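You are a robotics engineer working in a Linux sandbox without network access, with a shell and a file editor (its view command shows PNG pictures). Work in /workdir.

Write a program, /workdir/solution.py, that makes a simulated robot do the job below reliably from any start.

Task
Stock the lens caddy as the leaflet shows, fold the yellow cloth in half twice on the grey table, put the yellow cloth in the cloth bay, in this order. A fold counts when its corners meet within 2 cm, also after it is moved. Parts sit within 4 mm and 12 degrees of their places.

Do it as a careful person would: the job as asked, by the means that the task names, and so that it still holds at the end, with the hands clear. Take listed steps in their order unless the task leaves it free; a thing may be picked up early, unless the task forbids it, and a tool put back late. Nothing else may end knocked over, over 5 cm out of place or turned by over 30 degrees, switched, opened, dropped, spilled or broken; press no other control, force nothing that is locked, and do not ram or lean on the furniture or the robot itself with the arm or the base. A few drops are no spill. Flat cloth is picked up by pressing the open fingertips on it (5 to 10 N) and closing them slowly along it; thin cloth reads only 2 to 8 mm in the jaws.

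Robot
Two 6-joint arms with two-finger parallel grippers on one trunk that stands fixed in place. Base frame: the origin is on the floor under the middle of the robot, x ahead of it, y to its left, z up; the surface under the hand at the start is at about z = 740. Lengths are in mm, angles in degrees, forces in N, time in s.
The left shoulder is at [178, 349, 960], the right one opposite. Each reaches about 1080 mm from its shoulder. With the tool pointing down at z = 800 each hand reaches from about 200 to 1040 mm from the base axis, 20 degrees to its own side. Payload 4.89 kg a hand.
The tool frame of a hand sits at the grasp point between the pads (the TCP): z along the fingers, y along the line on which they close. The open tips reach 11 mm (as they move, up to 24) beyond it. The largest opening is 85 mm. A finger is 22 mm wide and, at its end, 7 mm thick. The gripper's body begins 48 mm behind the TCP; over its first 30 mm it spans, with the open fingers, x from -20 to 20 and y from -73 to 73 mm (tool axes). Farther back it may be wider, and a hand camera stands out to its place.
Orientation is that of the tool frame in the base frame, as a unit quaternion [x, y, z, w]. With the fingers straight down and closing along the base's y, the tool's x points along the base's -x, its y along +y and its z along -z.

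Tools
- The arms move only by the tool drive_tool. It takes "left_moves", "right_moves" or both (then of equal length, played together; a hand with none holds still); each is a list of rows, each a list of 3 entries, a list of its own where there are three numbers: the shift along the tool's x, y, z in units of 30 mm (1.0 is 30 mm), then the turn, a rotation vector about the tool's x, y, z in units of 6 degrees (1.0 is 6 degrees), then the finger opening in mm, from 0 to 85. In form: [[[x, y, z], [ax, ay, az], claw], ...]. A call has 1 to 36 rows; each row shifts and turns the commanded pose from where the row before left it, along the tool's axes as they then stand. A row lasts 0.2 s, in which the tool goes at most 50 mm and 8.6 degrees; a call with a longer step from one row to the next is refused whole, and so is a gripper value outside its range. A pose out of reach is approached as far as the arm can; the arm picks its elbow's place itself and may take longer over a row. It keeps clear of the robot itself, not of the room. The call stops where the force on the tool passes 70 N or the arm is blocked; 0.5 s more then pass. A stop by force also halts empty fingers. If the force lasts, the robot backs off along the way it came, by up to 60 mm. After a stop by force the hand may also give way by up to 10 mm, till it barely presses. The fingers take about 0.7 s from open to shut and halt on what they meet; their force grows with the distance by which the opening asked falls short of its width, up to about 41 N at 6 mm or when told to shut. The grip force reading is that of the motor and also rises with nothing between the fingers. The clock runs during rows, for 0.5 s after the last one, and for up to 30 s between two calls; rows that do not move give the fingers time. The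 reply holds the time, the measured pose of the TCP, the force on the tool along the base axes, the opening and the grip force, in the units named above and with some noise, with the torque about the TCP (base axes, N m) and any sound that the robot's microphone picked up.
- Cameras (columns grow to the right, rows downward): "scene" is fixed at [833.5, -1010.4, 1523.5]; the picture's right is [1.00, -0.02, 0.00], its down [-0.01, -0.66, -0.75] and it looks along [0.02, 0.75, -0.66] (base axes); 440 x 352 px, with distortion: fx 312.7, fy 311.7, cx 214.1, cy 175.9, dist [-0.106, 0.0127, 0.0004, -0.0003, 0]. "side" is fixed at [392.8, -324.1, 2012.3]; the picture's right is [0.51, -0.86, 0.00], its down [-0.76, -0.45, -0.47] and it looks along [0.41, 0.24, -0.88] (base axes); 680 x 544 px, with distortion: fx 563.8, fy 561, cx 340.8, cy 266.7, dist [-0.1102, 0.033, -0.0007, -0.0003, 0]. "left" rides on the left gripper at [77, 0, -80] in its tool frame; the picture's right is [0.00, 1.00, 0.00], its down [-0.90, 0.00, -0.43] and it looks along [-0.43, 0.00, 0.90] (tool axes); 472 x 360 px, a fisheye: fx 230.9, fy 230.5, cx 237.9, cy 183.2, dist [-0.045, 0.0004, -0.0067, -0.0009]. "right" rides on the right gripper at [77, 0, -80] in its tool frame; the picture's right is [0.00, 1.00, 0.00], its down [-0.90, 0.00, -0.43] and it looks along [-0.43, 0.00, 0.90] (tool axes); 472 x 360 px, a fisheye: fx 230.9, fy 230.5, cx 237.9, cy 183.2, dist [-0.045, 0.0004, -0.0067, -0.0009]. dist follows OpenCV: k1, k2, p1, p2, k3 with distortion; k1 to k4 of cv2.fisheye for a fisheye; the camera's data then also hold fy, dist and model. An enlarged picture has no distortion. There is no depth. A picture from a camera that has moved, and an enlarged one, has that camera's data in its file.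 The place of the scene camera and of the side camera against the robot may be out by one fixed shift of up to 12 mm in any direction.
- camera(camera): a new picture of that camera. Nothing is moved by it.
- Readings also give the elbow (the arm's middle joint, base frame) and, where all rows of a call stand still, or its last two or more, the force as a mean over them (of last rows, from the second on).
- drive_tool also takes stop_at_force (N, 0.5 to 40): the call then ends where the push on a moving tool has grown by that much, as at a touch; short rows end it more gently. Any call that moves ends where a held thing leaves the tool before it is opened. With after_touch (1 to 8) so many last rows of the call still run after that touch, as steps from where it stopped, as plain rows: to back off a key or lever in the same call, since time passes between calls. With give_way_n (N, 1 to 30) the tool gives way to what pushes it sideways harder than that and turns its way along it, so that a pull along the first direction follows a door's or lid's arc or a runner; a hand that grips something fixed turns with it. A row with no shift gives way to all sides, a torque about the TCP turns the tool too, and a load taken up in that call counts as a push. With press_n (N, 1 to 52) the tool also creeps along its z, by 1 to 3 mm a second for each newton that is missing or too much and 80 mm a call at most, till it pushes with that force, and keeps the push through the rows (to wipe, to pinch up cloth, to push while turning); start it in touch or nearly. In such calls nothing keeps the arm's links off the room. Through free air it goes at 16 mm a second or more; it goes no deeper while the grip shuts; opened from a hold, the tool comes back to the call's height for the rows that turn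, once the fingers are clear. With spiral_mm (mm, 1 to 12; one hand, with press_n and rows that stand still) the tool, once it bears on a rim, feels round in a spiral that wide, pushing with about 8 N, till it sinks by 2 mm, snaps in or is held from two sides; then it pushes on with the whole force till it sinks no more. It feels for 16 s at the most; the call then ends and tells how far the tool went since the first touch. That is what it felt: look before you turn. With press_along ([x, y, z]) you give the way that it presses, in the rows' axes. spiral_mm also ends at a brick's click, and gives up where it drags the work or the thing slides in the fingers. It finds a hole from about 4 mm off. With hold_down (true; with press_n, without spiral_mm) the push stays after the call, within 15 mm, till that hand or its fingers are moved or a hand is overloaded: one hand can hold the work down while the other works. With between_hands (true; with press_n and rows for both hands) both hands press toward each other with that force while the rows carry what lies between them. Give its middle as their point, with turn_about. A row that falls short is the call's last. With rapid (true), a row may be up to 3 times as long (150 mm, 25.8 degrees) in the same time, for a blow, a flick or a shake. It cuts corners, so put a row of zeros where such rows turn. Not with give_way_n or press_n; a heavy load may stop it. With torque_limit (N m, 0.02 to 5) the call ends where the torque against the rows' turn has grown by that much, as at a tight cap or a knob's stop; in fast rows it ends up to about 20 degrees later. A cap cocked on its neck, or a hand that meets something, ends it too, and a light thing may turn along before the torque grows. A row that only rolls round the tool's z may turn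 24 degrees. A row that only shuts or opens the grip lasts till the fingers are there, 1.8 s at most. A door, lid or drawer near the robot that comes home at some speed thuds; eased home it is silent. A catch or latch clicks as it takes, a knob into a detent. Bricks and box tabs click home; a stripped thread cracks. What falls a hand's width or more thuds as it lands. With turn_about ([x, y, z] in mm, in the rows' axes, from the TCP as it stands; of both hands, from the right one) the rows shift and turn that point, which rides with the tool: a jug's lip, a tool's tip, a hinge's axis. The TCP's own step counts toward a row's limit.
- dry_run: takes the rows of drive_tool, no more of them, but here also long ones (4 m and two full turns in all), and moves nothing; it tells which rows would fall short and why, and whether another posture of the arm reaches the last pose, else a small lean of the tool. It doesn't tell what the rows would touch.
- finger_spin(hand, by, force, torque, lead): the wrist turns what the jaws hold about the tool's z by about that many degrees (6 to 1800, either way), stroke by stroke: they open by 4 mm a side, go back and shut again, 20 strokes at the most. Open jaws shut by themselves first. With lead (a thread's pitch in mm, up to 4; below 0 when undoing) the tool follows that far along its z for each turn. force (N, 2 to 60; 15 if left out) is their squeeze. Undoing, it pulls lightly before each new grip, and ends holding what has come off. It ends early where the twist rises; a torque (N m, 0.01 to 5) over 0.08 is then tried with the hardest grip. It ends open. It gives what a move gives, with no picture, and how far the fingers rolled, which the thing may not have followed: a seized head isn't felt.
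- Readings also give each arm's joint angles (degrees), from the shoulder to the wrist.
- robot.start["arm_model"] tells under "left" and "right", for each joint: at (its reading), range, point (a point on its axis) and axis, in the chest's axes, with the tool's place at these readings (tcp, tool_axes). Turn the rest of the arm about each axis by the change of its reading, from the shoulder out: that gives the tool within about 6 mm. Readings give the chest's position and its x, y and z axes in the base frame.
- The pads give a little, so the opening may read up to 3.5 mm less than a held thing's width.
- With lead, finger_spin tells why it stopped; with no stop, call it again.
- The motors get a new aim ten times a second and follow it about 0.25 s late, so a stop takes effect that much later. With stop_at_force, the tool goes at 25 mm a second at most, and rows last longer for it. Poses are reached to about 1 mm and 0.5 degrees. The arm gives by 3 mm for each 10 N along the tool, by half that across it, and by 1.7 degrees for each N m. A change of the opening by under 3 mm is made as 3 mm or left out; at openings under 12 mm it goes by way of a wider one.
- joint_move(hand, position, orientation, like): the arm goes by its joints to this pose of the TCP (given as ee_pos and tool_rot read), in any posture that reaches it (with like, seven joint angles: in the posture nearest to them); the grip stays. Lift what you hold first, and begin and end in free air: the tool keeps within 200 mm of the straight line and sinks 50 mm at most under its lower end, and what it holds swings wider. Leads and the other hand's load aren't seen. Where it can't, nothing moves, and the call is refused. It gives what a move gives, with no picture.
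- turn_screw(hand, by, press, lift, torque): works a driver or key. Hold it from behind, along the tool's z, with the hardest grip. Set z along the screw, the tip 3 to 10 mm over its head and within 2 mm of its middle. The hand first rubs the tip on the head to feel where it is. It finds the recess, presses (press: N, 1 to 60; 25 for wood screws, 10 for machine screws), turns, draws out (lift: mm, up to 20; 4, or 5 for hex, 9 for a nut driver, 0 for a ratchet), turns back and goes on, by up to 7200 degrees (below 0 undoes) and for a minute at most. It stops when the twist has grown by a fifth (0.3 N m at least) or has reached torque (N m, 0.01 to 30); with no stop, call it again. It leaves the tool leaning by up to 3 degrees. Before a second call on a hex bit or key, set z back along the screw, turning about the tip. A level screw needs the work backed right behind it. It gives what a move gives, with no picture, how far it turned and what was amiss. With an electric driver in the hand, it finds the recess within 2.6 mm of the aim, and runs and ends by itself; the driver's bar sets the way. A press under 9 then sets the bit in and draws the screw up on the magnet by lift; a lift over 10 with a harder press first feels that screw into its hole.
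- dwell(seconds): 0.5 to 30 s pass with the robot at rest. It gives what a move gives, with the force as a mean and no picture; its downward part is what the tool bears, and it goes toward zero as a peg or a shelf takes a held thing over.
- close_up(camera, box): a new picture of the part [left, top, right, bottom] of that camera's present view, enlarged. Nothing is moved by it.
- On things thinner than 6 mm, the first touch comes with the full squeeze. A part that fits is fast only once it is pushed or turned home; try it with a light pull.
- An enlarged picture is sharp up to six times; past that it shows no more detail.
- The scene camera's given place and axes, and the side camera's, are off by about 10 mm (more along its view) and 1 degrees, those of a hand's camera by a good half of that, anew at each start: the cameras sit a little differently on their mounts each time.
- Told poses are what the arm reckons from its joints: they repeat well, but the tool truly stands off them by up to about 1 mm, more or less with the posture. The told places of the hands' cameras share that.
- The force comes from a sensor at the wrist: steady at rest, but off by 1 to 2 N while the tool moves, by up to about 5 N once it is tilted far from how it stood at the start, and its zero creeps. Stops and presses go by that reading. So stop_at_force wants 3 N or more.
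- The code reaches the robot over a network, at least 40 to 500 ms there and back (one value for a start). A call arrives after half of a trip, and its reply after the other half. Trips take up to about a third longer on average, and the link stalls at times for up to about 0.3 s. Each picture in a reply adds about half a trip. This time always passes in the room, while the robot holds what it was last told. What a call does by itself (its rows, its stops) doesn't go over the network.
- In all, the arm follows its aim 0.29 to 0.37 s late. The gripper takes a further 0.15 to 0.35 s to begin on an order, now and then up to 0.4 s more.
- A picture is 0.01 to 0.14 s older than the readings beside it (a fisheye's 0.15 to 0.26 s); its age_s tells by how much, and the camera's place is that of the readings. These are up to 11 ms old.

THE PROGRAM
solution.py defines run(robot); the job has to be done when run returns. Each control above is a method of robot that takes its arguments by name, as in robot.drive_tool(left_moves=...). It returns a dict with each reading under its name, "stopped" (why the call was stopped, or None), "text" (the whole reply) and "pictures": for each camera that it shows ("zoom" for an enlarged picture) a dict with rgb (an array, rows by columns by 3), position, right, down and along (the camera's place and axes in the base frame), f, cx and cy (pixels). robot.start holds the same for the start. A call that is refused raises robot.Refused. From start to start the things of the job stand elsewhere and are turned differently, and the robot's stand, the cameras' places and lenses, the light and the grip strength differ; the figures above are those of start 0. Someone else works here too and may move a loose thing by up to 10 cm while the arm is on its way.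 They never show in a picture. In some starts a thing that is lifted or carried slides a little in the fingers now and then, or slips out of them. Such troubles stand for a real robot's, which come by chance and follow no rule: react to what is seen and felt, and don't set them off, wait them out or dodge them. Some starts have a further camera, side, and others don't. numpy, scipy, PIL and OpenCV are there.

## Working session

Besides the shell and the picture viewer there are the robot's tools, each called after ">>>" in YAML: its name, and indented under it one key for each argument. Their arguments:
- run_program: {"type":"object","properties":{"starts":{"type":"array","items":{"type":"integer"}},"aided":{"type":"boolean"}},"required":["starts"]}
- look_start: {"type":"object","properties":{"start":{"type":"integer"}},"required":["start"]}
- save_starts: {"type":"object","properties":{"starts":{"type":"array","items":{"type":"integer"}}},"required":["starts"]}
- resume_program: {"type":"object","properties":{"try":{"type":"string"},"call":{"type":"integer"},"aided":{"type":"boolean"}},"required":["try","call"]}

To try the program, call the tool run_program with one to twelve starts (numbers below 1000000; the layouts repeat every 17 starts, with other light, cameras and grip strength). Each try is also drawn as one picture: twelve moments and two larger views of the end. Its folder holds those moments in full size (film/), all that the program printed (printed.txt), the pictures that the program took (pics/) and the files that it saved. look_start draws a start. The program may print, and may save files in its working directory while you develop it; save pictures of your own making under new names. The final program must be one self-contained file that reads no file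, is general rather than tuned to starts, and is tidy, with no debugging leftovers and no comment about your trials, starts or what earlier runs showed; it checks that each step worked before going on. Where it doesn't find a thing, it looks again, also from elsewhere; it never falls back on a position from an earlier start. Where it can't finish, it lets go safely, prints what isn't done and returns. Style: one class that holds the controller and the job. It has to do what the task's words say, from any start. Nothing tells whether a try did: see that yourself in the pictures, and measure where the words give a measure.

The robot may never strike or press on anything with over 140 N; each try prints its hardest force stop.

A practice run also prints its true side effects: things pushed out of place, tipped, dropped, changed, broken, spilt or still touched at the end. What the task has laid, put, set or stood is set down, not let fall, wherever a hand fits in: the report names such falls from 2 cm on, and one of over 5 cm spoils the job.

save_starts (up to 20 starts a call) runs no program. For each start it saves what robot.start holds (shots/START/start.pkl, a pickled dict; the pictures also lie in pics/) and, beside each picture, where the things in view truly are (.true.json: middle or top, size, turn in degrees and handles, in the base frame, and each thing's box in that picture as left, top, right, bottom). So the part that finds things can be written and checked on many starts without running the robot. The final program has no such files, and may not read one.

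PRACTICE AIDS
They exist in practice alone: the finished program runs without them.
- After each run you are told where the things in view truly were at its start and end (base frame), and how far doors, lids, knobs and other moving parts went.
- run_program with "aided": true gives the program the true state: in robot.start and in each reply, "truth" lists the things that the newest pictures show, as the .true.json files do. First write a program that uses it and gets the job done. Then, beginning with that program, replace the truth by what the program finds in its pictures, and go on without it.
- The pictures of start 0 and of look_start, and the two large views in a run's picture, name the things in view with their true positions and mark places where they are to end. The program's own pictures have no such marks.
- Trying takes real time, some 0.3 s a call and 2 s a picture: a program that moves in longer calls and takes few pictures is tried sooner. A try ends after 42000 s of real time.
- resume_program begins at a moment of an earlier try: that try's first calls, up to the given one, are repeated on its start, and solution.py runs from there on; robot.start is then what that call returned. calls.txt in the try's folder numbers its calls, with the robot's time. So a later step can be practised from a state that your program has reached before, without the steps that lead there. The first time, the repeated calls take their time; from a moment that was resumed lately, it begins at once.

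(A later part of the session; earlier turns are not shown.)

```bash
cd /workdir; cat src/75_fold.py src/80_job.py
```

```text
    # ------------------------------------------------- folding it and stowing it

    def plan_fold(self, lane, width):
        """The cost of folding a cloth of this width at this y, and the rotation in which each hand clamps it."""
        span = width - 2 * INSET
        cost, poses = self.easiest({hand: self.clamp_options(hand, lane + SIDE[hand] * span / 2, [SIDE[hand]])
                                    for hand in HANDS})
        if poses is None:
            return cost, None
        flats = {hand: self.attitude(pose) for hand, pose in poses.items()}
        farthest = self.stations(FOLD_DRAW, np.array([self.table[0][0], lane, TABLE_Z]))[-1]
        return cost + self.face_stance(flats, *farthest, span)[0] / 2, flats

    def corner_ways(self, hand, heading):
        """The ways out of the cloth's corner on the robot's side and a hand's, if the cloth lies along a heading."""
        return self.turn(heading).apply([[-1, 0, 0], [0, SIDE[hand], 0]])

    def see_corner(self, hand, guess, heading):
        """That corner near a guess, as the hand's camera shows it; or None.

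        Returns where on the table it appears, the cloth's points round it, and the picture.
        """
        ways = self.corner_ways(hand, heading)
        grid = np.r_[guess[:2], TABLE_Z + 2] + self.plane((-60, -80), (60, 50), 1.0, 0)[..., :2] @ ways
        picture = self.look(hand, grid[::20, ::20])
        mask = self.cloth_mask(picture, self.project(picture, grid), 300)
        self.keep("free", dict(p=picture, guess=guess, t=self.truth("yellow cloth")))
        if mask is None:
            return None
        reach = grid[mask] @ ways.sum(0)
        corner = grid[mask][reach >= reach.max() - 2].mean(0)
        self.note("free", picture=picture, marks=corner)
        return corner, grid[mask], picture

    def tab_corners(self, cloth, side):
        """Where the corners of the side that stands out over the table's edge would be if they didn't droop.

        The cloth's map and the hands' cameras show them from different directions. None if they can't be clamped.
        """
        edge, above, corners = self.table[0][0], cloth["picture"]["eye"], []
        for hand, mapped in zip(HANDS, side):
            view = self.see_corner(hand, mapped, 0)
            if view is None:
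                return None
            eye = view[2]["eye"]
            rays = np.array([np.r_[mapped, TABLE_Z + 2] - above, eye - view[0]])
            x, y, z = eye - np.linalg.lstsq(rays.T, eye - above, rcond=None)[0][1] * rays[1]
            corners.append([edge - 1 - np.sign(edge - x) * np.hypot(edge - x, z - TABLE_Z - 2), y, TABLE_Z])
            self.note("tab", hand, edge - x, z - TABLE_Z, y, mapped, view[0], "L", edge - corners[-1][0])
        corners = np.array(corners)
        return corners if np.abs([edge - TAB - 2 - corners[:, 0], side[:, 1] - corners[:, 1]]).max() < 11 else None

    def fold(self, cloth, side):
        """Folds the cloth, whose near side stands out over the table's edge, in half.

        It is lifted by that side's corners and its other half is drawn in over the edge, which smooths it.
        Returns the place near which it then lies.
        """
        def lanes(corners):
            return {hand: corner[1] - SIDE[hand] * INSET for hand, corner in zip(HANDS, corners)}

        origin = np.array([self.table[0][0], side[:, 1].mean(), TABLE_Z])
        _, flats = self.plan_fold(origin[1], np.ptp(side[:, 1]))
        self.note("fold", _, side - [origin[0], 0], *[self.pose_of(hand, origin, flat)[3:] for hand, flat in (flats or {}).items()])
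        corners = self.tab_corners(cloth, side) if flats and self.approach(flats, lanes(side)) else None
        if corners is None or not self.clamp(flats, lanes(corners)):
            return cloth["middle"]
        origin[1] = self.station[0][1]
        if not (self.carry(*self.stations(FOLD_HANG, origin), step=20.0, rest=5) and not self.dev_peek("hang")
                and self.carry(*self.stations(FOLD_DRAW, origin), step=18.0, rest=3)
                and self.bring_corners_together(corners - origin + [GAP, 0, 0])):
            return self.give_up()
        self.dev_peek("placed")
        self.open_heading = 180 + self.station[1] - 45 * self.folds * self.open_side()
        self.folds, self.tries = self.folds + 1, 0
        self.unclamp(32)
        return self.station[0] + [50, 0, 0]

    def open_side(self):
        """1 if the cloth's own corners lie on its left, -1 if on its right."""
        return 1 if self.wrap(self.open_heading) > 0 else -1

    def bring_corners_together(self, held):
        """Lays the held corners, given from the middle between the fingertips, back on those that lie on the table.

        Those shift as the cloth bends over, so they are looked at anew on the way. Tells whether they lay well.
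        """
        free = np.array([self.table[0][0] + TRAILING, self.station[0][1], TABLE_Z]) + held * [-1, 1, 0]
        # A cloth that is folded once has its own corners only on its open side, two in a pair.
        shares, pair = 0.5 + self.folds * self.open_side() * np.array([0.5, -0.5]), np.zeros((2, 3))
        bias = np.array([1.0, 1.5 * self.open_side(), 1.0] if self.folds else [-2.0, 0.0, -2.0])
        for way, step, most in ((FOLD_BACK, 12.0, 13), (FOLD_DOWN, 5.0, 20), (FOLD_DOWN[-1:], 3.0, 20)):
            self.dev_peek("look")
            views = [self.see_corner(hand, guess, self.station[1]) for hand, guess in zip(HANDS, free)]
            if None in views:
                return False
            guesses, free = free, np.array([corner for corner, _, _ in views])
            heading = self.heading(free[0] - free[1]) - self.heading(held[0] - held[1])
            flaws = [self.bluntness(points, corner, self.corner_ways(hand, heading))
                     for hand, share, (corner, points, _) in zip(HANDS, shares, views) if share]
            flaws.append(abs(np.linalg.norm(held[0] - held[1]) - np.linalg.norm(free[0] - free[1])))
            flaws.append((free - guesses)[:, 0].max() - 9)
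            corner, _, picture = views[shares.argmax()]
            if self.folds and way is FOLD_BACK:
                pair = self.stagger(picture, corner, self.corner_ways(HANDS[shares.argmax()], heading))
                flaws.append(np.linalg.norm(pair[0] - pair[1]))
                self.note("pair", pair - corner)
            inward = pair.mean(0) - pair[np.linalg.norm(pair - corner, axis=1).argmin()]
            self.dev_free(free[:, :2], flaws, (free - guesses)[:, :2])
            meeting = shares @ (free - self.turn(heading).apply(held)) + inward + bias
            if (max(flaws) > most + 8 * self.slack()
                    or not self.carry(*self.stations(way, meeting, heading), step=step, rest=3)):
                return False
        return True

    def give_up(self):
        """Lays the clamped cloth down where there is most room; returns the place near which it then lies."""
        # That shifts the layers of a folded cloth, so it will have to be laid out anew.
        self.tries += MOST_TRIES if self.folds else 1
        self.note("GIVE UP", *[self.width(hand) for hand in self.clamped])
        way, plans = LAY_OUT if len(self.clamped) > 1 and self.holds_cloth() else SET_DOWN, []
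        for lane in range(-300, 41, 40):
            stations = self.stations(way, np.array([self.table[0][0], lane, TABLE_Z]))
            room = self.leeway(stations[-1][0] + self.footprint((10, 140), (-150, 140))).min()
            costs = [min(cost, 300) for cost, _ in self.route(self.clamped, stations, self.span)]
            cost = np.mean(costs) + max(costs) / 2 + abs(lane - self.station[0][1]) / 30 + max(0, 20 - room)
            plans.append((cost, stations))
        for station in min(plans, key=lambda plan: plan[0])[1]:
            self.carry(station, step=15.0)
        self.unclamp(0)
        return self.station[0] - [100, 0, 0]

    def misfit(self, cloth):
        """How far the cloth's outline is from that of a neatly folded one. Up to 1 it will do."""
        seen = np.linalg.norm(self.rectangle(cloth), axis=1)
        gaps = (seen.prod() - cloth["area"] * CLOTH ** 2) / seen.sum()
        self.note("misfit", seen, gaps, cloth["area"], np.percentile(cloth["height"][cloth["depth"] > 4], [5, 50, 95, 99]))
        sides, leeway, most = ([129.5, 258], [6, 12], 8) if self.folds == 1 else ([130, 131], [7.5, 8], 5)
        return max(*(np.abs(seen - sides) / leeway), gaps / most)

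    def gape(self, cloth):
        """How far apart the four corners of the twice folded cloth are seen to lie, beside and over each other."""
        ways = np.array([self.unit(np.r_[way, 0]) for way in self.rectangle(cloth)])
        ways *= np.sign(ways @ self.turn(self.open_heading).apply(AROUND[0]))[:, None]
        outline = np.insert(cloth["outline"], 2, cloth["middle"][2], axis=1)
        corner = outline[np.argmax(outline @ ways.sum(0))]
        pair = self.stagger(cloth["picture"], corner, ways)
        near = (np.linalg.norm(cloth["grid"] - corner, axis=-1) < 12) & (cloth["depth"] > 0)
        self.note("gape", corner, pair - corner, np.percentile(cloth["height"][near], 75), picture=cloth["picture"], marks=pair)
        return np.hypot(np.linalg.norm(pair[0] - pair[1]), max(0.0, np.percentile(cloth["height"][near], 75)))

    def neat(self, cloth):
        """Whether the cloth lies folded as well as it has to. In the bay its outline may be a little less even."""
        return (self.misfit(cloth) < 1 + 0.25 * self.stowed + self.slack()
                and (self.folds == 1 or self.gape(cloth) < MOST_GAPE * (1 + self.slack())))

    def plan_stow(self, lane):
        """The cost of stowing the cloth from this y, the hand's rotation and y in the clamp, and the stations.

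        The cloth is held a little aside of its middle, towards its corners.
        """
        aside = 20 * self.open_side()
        origin, plans = np.array([self.table[0][0], lane + aside, TABLE_Z]), []
        for hand in HANDS:
            for cost, pose, _ in islice(self.allowed(hand, self.clamp_options(hand, origin[1], (1, -1)), (0,)), 10):
                flats = {hand: self.attitude(pose)}
                for way in self.caddy[1].apply(AROUND[[0, 1, 3]]):
                    middle = self.in_caddy(BAY_MIDDLE * [1, 1, 0]) + aside * np.cross(UP, way)
                    heading = self.wrap(self.heading(way), -30)
                    stations = self.stations(STOW_LIFT, origin) + self.stations(OVER_WALL, middle, heading)
                    plans.append((cost + 3 * self.face_stance(flats, *stations[-1], 0)[0], flats, stations))
        best = np.inf, None, None, None
        for cost, flats, stations in sorted(plans, key=lambda plan: plan[0]):
            if cost < best[0] - 5:
                costs = [cost for cost, _ in self.route(flats, stations, 0)]
                best = min(best, (cost + np.mean(costs), flats, origin[1], stations), key=lambda plan: plan[0])
        return best

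    def stow(self, cloth, side):
        """Takes the folded cloth by its open side, which stands out over the table's edge, and lays it into the bay.

        Returns the place near which it then lies.
        """
        self.check_room()
        _, flats, lane, stations = self.plan_stow(side[:, 1].mean())
        self.note("stow", _, lane, side - [self.table[0][0], 0], flats and [(h, self.pose_of(h, WORKPLACE, f)[3:]) for h, f in flats.items()], stations and stations[-1])
        if flats is None or np.abs(self.table[0][0] - TAB - 2 - side[:, 0]).max() > 9:
            return cloth["middle"]
        lanes = dict.fromkeys(flats, lane)
        if not (self.approach(flats, lanes) and self.unshifted(*flats, cloth) and self.clamp(flats, lanes)):
            return cloth["middle"]
        if not (self.carry(*stations[:3], step=15.0, rest=3) and not self.dev_peek("hang")
                and self.carry(*stations[3:5], step=20.0, rest=3)):
            return self.give_up()
        self.dev_peek("wall")
        self.carry(*stations[5:], step=10.0, rest=2)
        self.dev_peek("placed")
        self.open_heading += self.station[1]
        self.unclamp(14)
        return self.in_caddy(BAY_MIDDLE)

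    def in_bay(self, cloth):
        """Whether the cloth lies on the bay's floor, within its walls."""
        outline = np.c_[cloth["outline"], np.full(len(cloth["outline"]), TABLE_Z)]
        local = self.caddy[1].inv().apply(outline - self.caddy[0]) - BAY_MIDDLE
        self.note("in bay", local[:, :2].min(0), local[:, :2].max(0))
        return (np.abs(local[:, :2]) < BAY_HALF + 2).all()

    # ----------------------------------------------------------------- the job

    def prepare(self):
        """Finds the table and the things on it, and how both hands' cameras sit."""
        self.find_table()
        self.find_things()
        for _ in range(2):
            self.park(WORKER)
            if self.calibrate(OTHER[WORKER]):
                break
            self.park(OTHER[WORKER])
            self.find_things()
        self.park(OTHER[WORKER])

    def stock_caddy(self):
        """Puts every part into its hole, in the leaflet's order."""
        for name in PARTS:
            if name not in self.stocked:
                self.stock(name)

    def check_stock(self):
        """Looks, from one side after another, whether every part has stayed in its hole, and puts back what hasn't."""
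        self.check_room()
        missing = list(PARTS)
        for turn in (0, 90, -90):
            if missing and self.go_see(self.in_caddy(FOAM_MIDDLE) + 20 * UP, 290, turn, 0):
                picture = self.look(WORKER, self.foam_corners()[:, None] + [0 * UP, 80 * UP])
                missing = [name for name in missing if not self.in_hole(name, picture)]
        self.note("doubtful", missing)
        for name in missing:
            if not self.check_seat(name):
                self.parts.pop(name, None)
        self.stock_caddy()

    def survey_room(self):
        """Brings the map of the table up to date; returns the place near which the cloth lies, or None."""
        pictures = self.overview("right")
        self.leaflet = self.spot_leaflet(pictures)
        self.map_room()
        points = self.spot_cloth(pictures)
        return np.median(points, 0) if len(points) else None

    def check_room(self):
        """Makes sure that the caddy still stands where it did."""
        self.park(OTHER[WORKER])
        if not self.check_caddy():
            self.find_things()
        self.map_room()

    def slack(self):
        """By what share the demands on the cloth are eased, as the steps that are left run out."""
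        return np.interp(len(self.steps), [MOST_STEPS / 2, MOST_STEPS], [0, 0.6])

    def side_to_take(self, cloth):
        """The side by which the cloth can be folded or stowed as it lies now; None if it has to be laid out anew."""
        sides = self.sides(cloth)
        if self.folds:
            if self.stowed or not self.neat(cloth):
                return None
            short = [side for side in sides if np.linalg.norm(side[0] - side[1]) < 0.75 * CLOTH]
            return min(short, default=None, key=lambda side: (abs(self.heading(self.inward(cloth, side))) / 20
                                                              + (self.folds == 1) * self.curl(cloth, side)))
        offered = self.steps[-1:] == [self.offer]
        flaws = np.array([self.flaw(cloth, side) for side in sides]) * [0.7 if offered else 1, 1.2, 1.2, 1.2]
        fit = flaws.min() < 1 + self.slack() and cloth["area"] > 0.65
        return sides[0 if flaws[0] < 1 else flaws.argmin()] if fit else None

    def next_step(self, cloth):
        """The step that the cloth is ready for, and the side that it concerns."""
        side, edge = self.side_to_take(cloth), self.table[0][0]
        if side is not None and self.steps[-1:] == [self.offer] and (side[:, 0] < edge).all():
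            return self.stow if self.folds == 2 else self.fold, side
        if side is None or self.tries >= MOST_TRIES:
            return (self.shake_out,)
        return self.draw_in if cloth["outline"][:, 0].min() < edge + 2 else self.offer, side

    def fold_and_stow(self):
        """Folds the cloth twice and puts it into the bay, laying it out anew whenever a step has turned out badly."""
        self.find_edge()
        near = self.survey_room()
        while len(self.steps) < MOST_STEPS and not self.dev_late():
            cloth = self.find_cloth(near)
            self.pairs("folds %d" % self.folds)
            self.stowed = self.ground(cloth["middle"]) > TABLE_Z
            if self.stowed and self.folds == 2 and self.in_bay(cloth) and self.neat(cloth):
                return
            step, *side = self.next_step(cloth)
            self.steps.append(step)
            self.tries += 1
            self.note("STEP", step.__name__, len(self.steps), cloth["area"])
            self.dev_step(step)
            near = step(cloth, *side)
        raise self.Unfinished("the cloth could not be folded neatly")

    def clear_hands(self):
        """Sets down whatever the hands still hold, and draws them back."""
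        if self.held:
            self.set_down()
        if self.pinched:
            self.unpinch(False)
        if self.clamped:
            self.give_up()
        self.assemble({})

    def undone(self):
        """What is missing from the job."""
        missing = [f"the {name} is not in its hole" for name in PARTS if name not in self.stocked]
        missing += ["the cloth is not folded twice"] * (self.folds < 2)
        return missing + ["the cloth is not in its bay"] * (not self.stowed)

    def attempt(self, step):
        """Tells whether a step ran to its end, and says why if it didn't."""
        try:
            step()
        except (self.Unfinished, self.robot.Refused, ArithmeticError, LookupError, ValueError) as trouble:
            print(f"{step.__name__} stopped: {trouble}")
            import traceback; self.note("UNFINISHED", trouble, traceback.format_exc())  # DEV
            return False
        return True

    def complete(self, step):
        """Tries a step up to three times, letting go safely after each failure; tells whether it ran to its end."""
        for _ in range(3):
            if self.attempt(step):
                return True
            self.attempt(self.clear_hands)
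        return False

    def do(self):
        """Does the job as far as it can be done, and tells what is left."""
        for step in (self.prepare, self.stock_caddy, self.check_stock, self.fold_and_stow, self.check_stock):
            if not self.complete(step):
                break
        self.attempt(self.clear_hands)
        print("Not done: " + "; ".join(self.undone()) if self.undone() else "The job is done.")
```

```bash
cd /workdir; cat src/00_head.py src/05_init.py src/65_cloth_hands.py
```

```text
"""Stock the lens caddy, fold the yellow cloth twice and lay it in the cloth bay.

Lengths are in mm and angles in degrees. A hand's pose is the array
[x, y, z, yaw, pitch, roll] in the base frame: at zero angles the fingers point
down, close along y and have the camera behind them; pitch leans the fingers
ahead and roll leans them to the left. A body is a pair (origin, rotation).
"""
from itertools import combinations, islice, product

import cv2
import numpy as np
from scipy import ndimage
from scipy.optimize import least_squares
from scipy.spatial.transform import Rotation

HANDS = ("left", "right")
WORKER = "left"
SIDE = {"left": 1.0, "right": -1.0}
OTHER = {"left": "right", "right": "left"}
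HOME = {hand: np.array([430.0, SIDE[hand] * 480, 1080.0, 0, 0, 0]) for hand in HANDS}
UP = np.array([0.0, 0.0, 1.0])
AROUND = np.vstack([np.eye(3), -np.eye(3)])
FINGERS_DOWN = Rotation.from_quat([0, 1, 0, 0])
TABLE_Z = 740.0
TRAVEL_Z = 930.0
# A carried part's foot passes this high over the table: above the tallest part in its hole.
CARRY = 114.0
# Above this height the window's frame stands out over the table's back edge.
WINDOW_Z, WINDOW_FRAME = 1170.0, 40.0

# The hand's camera: its place and a line of sight that passes the fingers (tool frame).
CAMERA_PLACE = np.array([77.0, 0.0, -80.0])
SIGHT = np.array([-0.17, 0.0, 0.985])
# Yaw, distance, lean and side step of the views that tell how a camera sits on its mount.
CALIBRATION_VIEWS = ((0, 310, 0, 130), (0, 310, 0, -130), (-60, 300, -20, 0), (-125, 220, 0, 0),
                     (0, 215, 0, 0), (0, 330, 25, 0), (70, 300, -15, 0), (125, 220, 0, 0))

# The arm: tool to wrist, the wrist's two offsets, and the span of the two long links.
WRIST_BACK, WRIST_ASIDE, WRIST_AHEAD, ARM_SPAN = 242.0, 134.0, 100.0, 817.0
# The wrist's first joint has to stay ahead of or above this point, as x and z from the shoulder's axis.
TRUNK_CORNER = np.array([205.0, -100.0])

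# Balls (x, y, z in the tool frame, and radius) that fill a nearly shut hand and its camera.
HAND_BALLS = np.array([(0, y, z, radius) for z, aside, radius in ((8, 12, 16), (-20, 22, 22), (-55, 42, 26))
                       for y in (-aside, aside)]
                      + [(0, 0, -100, 46), (0, 0, -145, 46), (50, 0, -92, 26), (80, 0, -87, 32)], float)
ARM_GAP = 25.0
LEANS = [lean for lean in product(range(-48, 49, 8), repeat=2) if np.hypot(*lean) < 52]
# Both hands work best near this place.
WORKPLACE = np.array([450.0, 0.0, TABLE_Z])

# The caddy, in its own frame: x across it, y towards the cloth bay, z up from the table.
CADDY_HALF = np.array([91.0, 158.0])
CADDY_TOP, CADDY_FLOOR, FOAM_TOP = 27.5, 4.0, 22.0
FOAM_MIDDLE = np.array([0.0, -86.0, FOAM_TOP])
BAY_MIDDLE = np.array([0.0, 69.0, CADDY_FLOOR])
BAY_HALF = np.array([87.0, 85.0])

# The parts in the leaflet's order. hole: x, y and radius in the caddy's frame.
# profile: (height, radius, colour from there on) up the outline of the round part.
# hold: height of the fingertips over the part's foot, and the width that they meet.
# mark: the colour that tells the part from afar, if it has one, and the height of its middle.
PARTS = {
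    "spare lens": dict(
        hole=(-55.0, -54.0, 27.0), hold=(26.0, 52.0), mark=("dusky", 32.0),
        profile=[(0, 25, "black"), (2, 26, "black"), (40.5, 26, "black"), (42, 24.5, "brown"),
                 (42, 21, "black"), (38, 21, "any")]),
    "air blower": dict(
        hole=(10.0, -54.0, 21.0), hold=(29.5, 39.0), mark=("orange", 32.0),
        profile=[(0, 17.5, "orange"), (6, 19.5, "orange"), (41.5, 19.5, "orange"), (55, 15.5, "orange"),
                 (63.5, 6.2, "black"), (98, 2, "black")]),
    "wipes tin": dict(
        hole=(64.0, -54.0, 16.0), hold=(34.0, 31.0), mark=(None, 28.0),
        profile=[(0, 15, "steel"), (23.5, 15, "white"), (44, 15, "steel"), (44, 15.5, "steel"),
                 (54, 15.5, "steel"), (56, 14.8, "steel")]),
    "lens fluid bottle": dict(
        hole=(-64.0, -124.0, 17.0), hold=(30.0, 32.0), mark=("green", 34.0),
        profile=[(0, 16, "white"), (20.5, 16, "green"), (47, 16, "white"), (51.5, 16, "white"),
                 (58.5, 7.5, "green"), (72, 7.5, "green"), (80, 3.5, "green")]),
    "swab tube": dict(
        hole=(-15.0, -124.0, 13.0), hold=(50.0, 26.0), mark=("red", 72.0),
        profile=[(0, 12, "white"), (63.5, 12, "red"), (63.5, 13, "red"), (75, 13, "red"), (76, 12, "red")]),
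    "lens brush": dict(
        hole=(27.0, -124.0, 10.0), hold=(28.0, 18.0), mark=("yellow", 22.0),
        profile=[(0, 9, "yellow"), (44, 9, "yellow"), (45, 7.5, "steel"), (57, 7.5, "brown"),
                 (68, 9.5, "brown"), (76, 7.5, "brown")]),
    "inspection torch": dict(
        hole=(68.0, -124.0, 12.0), hold=(44.0, 17.0), mark=("purple", 37.0),
        profile=[(0, 11, "purple"), (17.5, 11, "purple"), (26, 8.5, "purple"), (71, 8.5, "purple"),
                 (74, 7, "purple")]),
}
# The parts are sought this far from the table's left edge.
PARTS_REACH = 800.0
# A part that stops less than this above its place is in its hole and has only slid in the fingers.
SUNK = 9.0
# How far the jaws shut past a part's width to hold it, and open past it to let it go.
SQUEEZE, RELEASE = 5.5, 8.0

# The cloth's side, and the opening with which the fingertips are set on it.
CLOTH, PINCH = 250.0, 32.0
# How high the hands come in over it, and how far it is drawn along the table.
HOVER, DRAG = 80.0, 45.0
# How high the fingertips hold it where it is drawn along and set down.
LOW = 12.0
# How far the cloth is made to stand out over the table's edge, and how far from its corners it is clamped.
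TAB, INSET = 18.0, 14.0
# The opening with which the fingertips slide it, and how far below the table's top the lower one comes in to clamp it.
STRADDLE, UNDER = 80.0, 35.0
# How far before and above the edge that fingertip stands as the jaws shut.
GAP = 3.0
# The hands' way in a fold, as distance from the table's edge, height, and swing from their lean in the clamp:
# till the cloth hangs before the table, till its end has been drawn in, and back over the fold.
FOLD_HANG = ((0, 40, 0), (20, 160, -25), (-25, 270, -35))
FOLD_DRAW = ((-30, 125, -35), (60, 115, -35), (200, 115, -30))
# That leaves its end this far from the edge, and farther by as much as the jaws hold of it.
TRAILING = 25.0
# From there on the distance counts from where the corners meet.
FOLD_BACK = ((110, 115, -25), (55, 85, -12), (22, 50, 0))
FOLD_DOWN = ((10, 28, 0), (4, 10, 0))
# Where a fold is given up: over the edge again to lay the cloth out flat, or, if it has slipped
# from a hand, up and down over the table.
LAY_OUT = ((70, 250, -35), (-25, 270, -35), (-30, 125, -35), (40, 50, -35), (215, 24, -40), (240, 10, -45))
SET_DOWN = ((0, 370, -30), (110, 370, -30), (110, 200, -30), (200, 15, -35))
# The hand's way up with the folded cloth.
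STOW_LIFT = ((-3, 35, 0), (50, 150, -25), (60, 235, -35))
# The hand's way over the bay's wall: distance from the bay's middle, height and swing.
OVER_WALL = ((120, 235, -35), (120, 150, -35), (110, 110, -35), (50, 70, -28), (-10, 45, -18),
             (-35, CADDY_FLOOR + 10, -10))
# The corners of the folded cloth may be seen to lie this far apart: the picture doesn't show all of it.
MOST_GAPE = 14.0
# How often it may be handled: in all, and for one fold before it is laid out anew.
MOST_STEPS, MOST_TRIES = 60, 6

# The leaflet's easel: half its width, its depth, and how far back and up its top edge lies.
EASEL_HALF, EASEL_DEPTH, EASEL_TOP = 210.0, 195.0, np.array([150.0, 0.0, 265.0])

# Hue range, least saturation and least brightness (the table's is 1) of each colour.
COLOURS = {
    "red": (-15, 12, 0.4, 0.3), "orange": (13, 33, 0.55, 0.35), "yellow": (36, 68, 0.36, 0.2),
    "green": (120, 165, 0.29, 0.25), "blue": (200, 236, 0.4, 0.15), "violet": (242, 268, 0.22, 0.05),
    "purple": (272, 320, 0.3, 0.15),
}


class Job:
    """The controller of both arms and the job that they do."""

    class Unfinished(Exception):
        """A step could not be done."""

    def __init__(self, robot):
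        self.robot = robot
        self.now = robot.start
        chest = np.array(self.now["chest position"], float)
        self.shoulder = {hand: chest + self.now["arm_model"][hand]["point"][0] for hand in HANDS}
        self.opening = {hand: 85.0 for hand in HANDS}
        self.mount = {hand: np.zeros(6) for hand in HANDS}
        self.skews = {hand: [] for hand in HANDS}
        self.grey = {hand: np.full(3, 150.0) for hand in HANDS}
        self.lens = {}
        for hand in HANDS:
            pose, picture = self.pose(hand), self.now["pictures"][hand]
            back = self.attitude(pose).inv()
            self.lens[hand] = {**picture, **{key: back.apply(picture[key]) for key in ("right", "down", "along")},
                               "position": CAMERA_PLACE}
        self.table = None
        self.caddy = None
        self.parts = {}
        self.stocked = set()
        self.held = None
        self.in_hand = None
        self.slant = 0.0
        self.searches = 0
        self.heap = np.zeros((0, 3))
        self.leaflet = None
        self.clutter = np.zeros((0, 4))
        self.free = None
        self.pinched = {}
        self.clamped = {}
        self.facing = 0.0
        self.station = None
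        self.span = 0.0
        self.released = []
        self.missed = []
        self.last_area = 0.0
        self.steps = []
        self.folds = 0
        self.open_heading = 0.0
        self.tries = 0
        self.stowed = False
        self.chance = np.random.default_rng(0)

    # -------------------------------------------------------- handling the cloth

    def pinch_options(self, place, yaw, opening, cost=0.0):
        """Costs and poses at which the open fingertips stand on both sides of a place, at any pitch."""
        options, place = [], np.r_[place[:2], self.ground(place)]
        for pitch in range(-40, 41, 8):
            pose = np.array([0, 0, 0, yaw, pitch, 0], float)
            touch = [np.clip(pitch / 2, -7, 7), 0, self.tip_length(opening) + 1.5]
            pose[:3] = place - self.attitude(pose).apply(touch)
            options.append((cost + abs(pitch) / 6 + pitch ** 2 / 150, pose))
        return options

    def corner_options(self, hand, cloth, place, inward):
        """Pinches, at every yaw, as near to a place on the outline as can be; best with their ridge along a way inward.

        Both fingertips have to stand on the cloth unless it is bunched up between them.
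        """
        spots = self.plane(place - 70, place + 70, 2.0, 0).reshape(-1, 3)
        spots = spots[(self.mapped(cloth, "depth", spots) > 7) & (spots[:, 0] > self.table[0][0] + 22)]
        bunched = self.mapped(cloth, "height", spots) > 9
        costs = np.linalg.norm(spots[:, :2] - place, axis=1) / 2
        costs += 0.7 * np.maximum(0, 14 - self.mapped(cloth, "depth", spots))
        costs += sum(25 * (np.linalg.norm(spots[:, :2] - miss[:2], axis=1) < 26) for miss in self.missed)
        low = self.clutter[self.clutter[:, 2] < TABLE_Z + CADDY_TOP]
        costs += 3 * np.maximum(0, 36 - np.linalg.norm(spots[:, None, :2] - low[:, :2], axis=-1).min(1))
        options = []
        for askew in range(-180, 180, 15) if len(spots) else ():
            yaw = self.wrap(self.heading(inward) + askew, self.bearing(hand, place))
            pads = self.turn(yaw).apply([[0, PINCH / 2 + 3, 0], [0, -PINCH / 2 - 3, 0]])
            short = np.maximum(0, 7 - self.mapped(cloth, "depth", spots[:, None] + pads).min(1))
            total = costs + np.where(short < 3.5, 0.7 * short, np.where(bunched, 6.0, 100.0))
            cost = total.min() + 9 * np.sin(np.radians(askew)) ** 2 + abs(askew) / 30 + 4 * (askew != 0)
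            options += self.pinch_options(spots[total.argmin()], yaw, PINCH, cost) if total.min() < 100 else []
        return options

    def unshifted(self, hand, cloth):
        """Whether a hand's camera shows the cloth where it was mapped."""
        picture = self.look(hand)
        yellow = self.coloured(picture, "yellow")
        # Where it is overexposed, the cloth looks as white as the table.
        picture["open"] *= yellow | (picture["rgb"][..., :2].min(-1) < 236)
        grid = self.plane(self.tips(hand) - 90, self.tips(hand) + 90, 3.0, TABLE_Z + 3)
        yellow, shown = self.share([picture], [yellow], grid)
        depth = self.mapped(cloth, "depth", grid)
        blur = np.percentile(cloth["height"][cloth["depth"] > 5], 95)
        inside, outside = (shown > 0) & (depth > 8 + blur / 2), (shown > 0) & (depth < -12 - 1.5 * blur)
        wrong = np.sum(inside & (yellow < 0.5)) + np.sum(outside & (yellow > 0.5))
        self.note("unshifted", hand, wrong, inside.sum(), picture=picture if wrong > 20 else None)
        return wrong < 40 + 0.12 * inside.sum()

    def outside(self, hand, pose, middle, rise):
        """The pose raised, and drawn away from the middle between the hands as far as there is room."""
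        away = np.r_[(pose[:2] - middle[:2]) / max(50.0, np.linalg.norm(pose[:2] - middle[:2])), 0, 0, 0, 0]
        options = [(-by, self.raised(pose, rise) + by * away) for by in (40, 20)]
        return next(self.allowed(hand, options, (0,)), (0, self.raised(pose, rise)))[1]

    def pinch(self, cloth, poses, heading, opening, anchor=None):
        """Pinches the cloth up with one hand or both, to draw it off along a heading; tells whether they hold it.

        While the jaws shut, the fingertips on the side of the anchor, a place, stand still.
        """
        across = self.turn(heading).apply([0, 1, 0])
        middle = np.mean([pose[:3] for pose in poses.values()], 0)
        self.opening.update({hand: opening for hand in poses})
        if not (self.assemble({hand: self.outside(hand, pose, middle, HOVER) for hand, pose in poses.items()})
                and not self.move({hand: [self.raised(pose, 45)] for hand, pose in poses.items()}, step=25.0, rest=2)
                and all(self.unshifted(hand, cloth) for hand in poses)):
            return False
        self.move({hand: [self.raised(pose, 20)] for hand, pose in poses.items()}, step=15.0)
        self.move({hand: [self.raised(pose, 2)] for hand, pose in poses.items()}, step=5.0, stop_at_force=5)
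        self.facing = heading
        for hand, pose in poses.items():
            inward = 0 * UP if anchor is None else self.unit(np.r_[anchor[:2] - self.tips(hand)[:2], 0])
            self.pinched[hand] = dict(side=np.sign((pose[:3] - middle) @ across), twist=pose[3] - heading,
                                      pitch=pose[4], slide=self.turn(-pose[3]).apply(inward) * [0, 1, 0])
        self.gather(np.r_[opening, opening, np.arange(opening - 5, 0, -5), 0, 0, 0], 7)
        self.note("pinched", *[x for hand in poses for x in (hand, self.pose(hand), self.pose(hand)[:3] - poses[hand][:3], self.width(hand))])
        self.move({hand: [self.raised(self.pose(hand), 15)] for hand in poses}, step=8.0)
        self.missed += [pose[:3] for hand, pose in poses.items() if not self.grips(hand)]
        return self.holds_cloth()

    def gather(self, openings, press):
        """Takes the jaws through these openings with their tips pressed on the cloth, each hand along its slide."""
        rows = {}
        for hand, grip in self.pinched.items():
            pose = self.pose(hand)
            way = self.attitude(pose).inv().apply(self.turn(pose[3]).apply(grip["slide"]))
            changes = np.diff(openings, prepend=self.opening[hand])
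            rows[hand] = [[(-way * change / 60).tolist(), [0, 0, 0], float(opening)]
                          for opening, change in zip(openings, changes)]
            self.opening[hand] = float(openings[-1])
        self.drive(rows, press_n=press)

    def grips(self, hand):
        return self.width(hand) > 0.6

    def holds_cloth(self):
        return all(self.grips(hand) for hand in self.pinched or self.clamped)

    def hold(self):
        """The middle between the pinching fingertips, and their span."""
        tips = np.array([self.tips(hand) for hand in self.pinched])
        return tips.mean(0), np.linalg.norm(tips[0] - tips[-1])

    def stance(self, middle, heading, span, grips=None):
        """The cost and the poses, leaning as little as they may, of holding the cloth in this way."""
        options = {}
        for hand, grip in (grips or self.pinched).items():
            place = middle + self.turn(heading).apply([0, grip["side"] * span / 2, 0])
            wanted = heading + grip["twist"]
            yaw = np.clip(wanted, *(self.bearing(hand, place) + np.array([-145, 145])))
            sideways = 1.5 if place[2] > TABLE_Z + 35 else 6.0
            options[hand] = [(np.hypot(pitch - grip["pitch"], sideways * roll) / 3 + abs(wanted - yaw),
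                              self.tips_at(place, yaw, pitch, roll))
                             for pitch, roll in LEANS if sideways * abs(roll) < 150]
        return self.easiest(options)

    @staticmethod
    def stages(stations):
        """The stations after the first, with more between them; closest together where things on the table are near."""
        stations, stages = [np.r_[station] for station in stations], []
        for first, second in zip(stations, stations[1:]):
            apart = 55 if min(first[2], second[2]) < TABLE_Z + CARRY else 170
            count = 1 + int(max(abs(second[3] - first[3]) / 25, np.linalg.norm(second[:3] - first[:3]) / apart))
            stages += list(np.linspace(first, second, count + 1)[1:])
        return stages

    def bring(self, *stations, **options):
        """Carries the pinched cloth through stations of middle, heading and span; tells whether it got there."""
        middle, span = self.hold()
        stages = self.stages([(middle, self.facing, span), *stations])
        ways = [self.stance(at[:3], *at[3:])[1] for at in stages]
        if None in ways:
            self.note("NO STANCE", stations)
            return False
        stopped = self.move({hand: [way[hand] for way in ways] for hand in self.pinched}, **options)
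        self.facing = stages[-1][3]
        if stopped:
            self.facing += np.mean([self.pose(hand)[3] - ways[-1][hand][3] for hand in self.pinched])
        return not stopped and self.holds_cloth()

    def stretch(self, most):
        """Draws the hands apart till the cloth between them is taut, and eases off a little."""
        middle, span = self.hold()
        poses = self.stance(middle, self.facing, most)[1]
        if poses is not None:
            self.move({hand: [pose] for hand, pose in poses.items()}, step=2.5, stop_at_force=3.5)
        middle, span = self.hold()
        self.note("stretched", span, self.now["left_force"], self.now["right_force"], self.width("left"), self.width("right"))
        return self.holds_cloth() and self.bring((middle, self.facing, span - 8), step=10.0, rest=2)

    def plan_lay(self, footprint, path, ends, headings, aim):
        """The stations along which the hanging cloth is laid on a free part of the table, or None.

        The footprint and the path, as steps ahead and up, are given from where the hands' middle
        ends, with x along their heading. It ends at one of the ends, best with the cloth near the aim;
        headings rates each heading.
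        """
        plans, span = [], self.hold()[1]
        for heading, awkward in headings.items():
            turn = self.turn(heading)
            room = self.leeway(ends[:, None] + turn.apply(footprint)).min(1)
            reach = np.linalg.norm(ends + turn.apply(footprint.mean(0)) - aim, axis=1)
            costs = 2 * np.maximum(0, 25 - room) + reach / 10 + awkward
            plans += [(costs[index], ends[index], heading) for index in np.argsort(costs)[:1 + 10 // len(headings)]]
        best = np.inf, None
        for cost, end, heading in sorted(plans, key=lambda plan: plan[0])[:10]:
            way = self.turn(heading).apply([1, 0, 0])
            stations = [(end + ahead * way + up * UP, heading, span) for ahead, up in path]
            if cost < best[0]:
                cost += sum(self.stance(*station)[0] for station in (*stations[:2], stations[-1])) / 3
                best = min(best, (cost, stations), key=lambda plan: plan[0])
        self.note("lay plan", best[0], best[1] and best[1][-1])
        return best[1]

    def lay(self, depth, half_width, awkward):
        """Lays the cloth, which hangs this deep, out by drawing it along the table; tells whether that worked."""
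        footprint = self.footprint((25, half_width), (-235, max(half_width, 85)), (-depth - DRAG, 20))
        path = [(-depth - DRAG, depth + 15), (-DRAG - 20, 35), (0, LOW)]
        ends = self.plane(self.table[0], self.table[1], 12.0, TABLE_Z).reshape(-1, 3)
        headings = {heading: awkward(heading) for heading in self.wrap(np.arange(0, 360, 15), self.facing)}
        stations = self.plan_lay(footprint, path, ends, headings, WORKPLACE)
        return (stations is not None and self.bring(stations[0], step=30.0, rest=6)
                and self.bring(*stations[1:], step=22.0, rest=2))

    def lay_over_edge(self, length, half_width, aim):
        """Lets the cloth hang down before the table and draws it in over the edge, which opens its hems.

        Tells whether that went as planned.
        """
        reach = length + 25
        footprint = self.footprint((20, half_width), (-length, half_width))
        path = [(-reach - 70, length + 40), (-reach - 55, 40), (-reach, 26), (-45, 22), (0, LOW)]
        ends = self.plane(self.table[0], self.table[1], 20.0, TABLE_Z)[0] + [reach, 0, 0]
        stations = self.plan_lay(footprint, path, ends, {self.wrap(0.0, self.facing): 0}, aim)
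        return (stations is not None and self.bring(stations[0], step=30.0, rest=3)
                and self.bring(*stations[1:], step=22.0, rest=2))

    def unpinch(self, smooth):
        """Sets the pinched cloth down, lowering it first if it still hangs, and lifts the hands off it.

        To smooth it, the fingertips press on it while they part, and come off it gently, as it is stretched then.
        Returns the place near which it lies.
        """
        (middle, span), hands = self.hold(), list(self.pinched)
        if middle[2] > self.ground(middle) + 30:
            places = self.plane(self.table[0], self.table[1], 20.0, TABLE_Z).reshape(-1, 3)
            far = np.linalg.norm(places - WORKPLACE, axis=1)
            place = places[np.argmax(np.minimum(self.leeway(places), 150) - far / 5)]
            self.note("LOWERING", middle, place)
            self.bring((np.r_[place[:2], max(middle[2], TRAVEL_Z)], self.facing, span), step=25.0)
            self.bring((place + 18 * UP, self.facing, span), step=25.0)
        middle = self.hold()[0]
        if smooth:
            self.move({hand: [self.raised(self.pose(hand), self.ground(middle) + 4 - self.tips(hand)[2])]
                       for hand in hands}, step=5.0, stop_at_force=4)
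            self.cl("touch")
            room = self.apart(np.array([[*self.tips(hand), 0] for hand in hands]), self.clutter)
            widest = np.clip(room - 16, 20, PINCH + 15)
            self.note("room", room)
            self.gather(np.r_[0, 0, 0, np.arange(12, widest - 3, 4.4), widest, widest, widest], 6)
            self.move({hand: [self.raised(self.pose(hand), 4)] for hand in hands}, step=0.6)
        else:
            self.jaws({hand: 30.0 for hand in hands}, 5)
        self.cl("opened")
        self.pinched = {}
        self.move({hand: [self.raised(self.pose(hand), 40)] for hand in hands}, step=10.0)
        self.move({hand: [self.outside(hand, self.pose(hand), middle, HOVER - 40)] for hand in hands}, step=25.0)
        return middle
```

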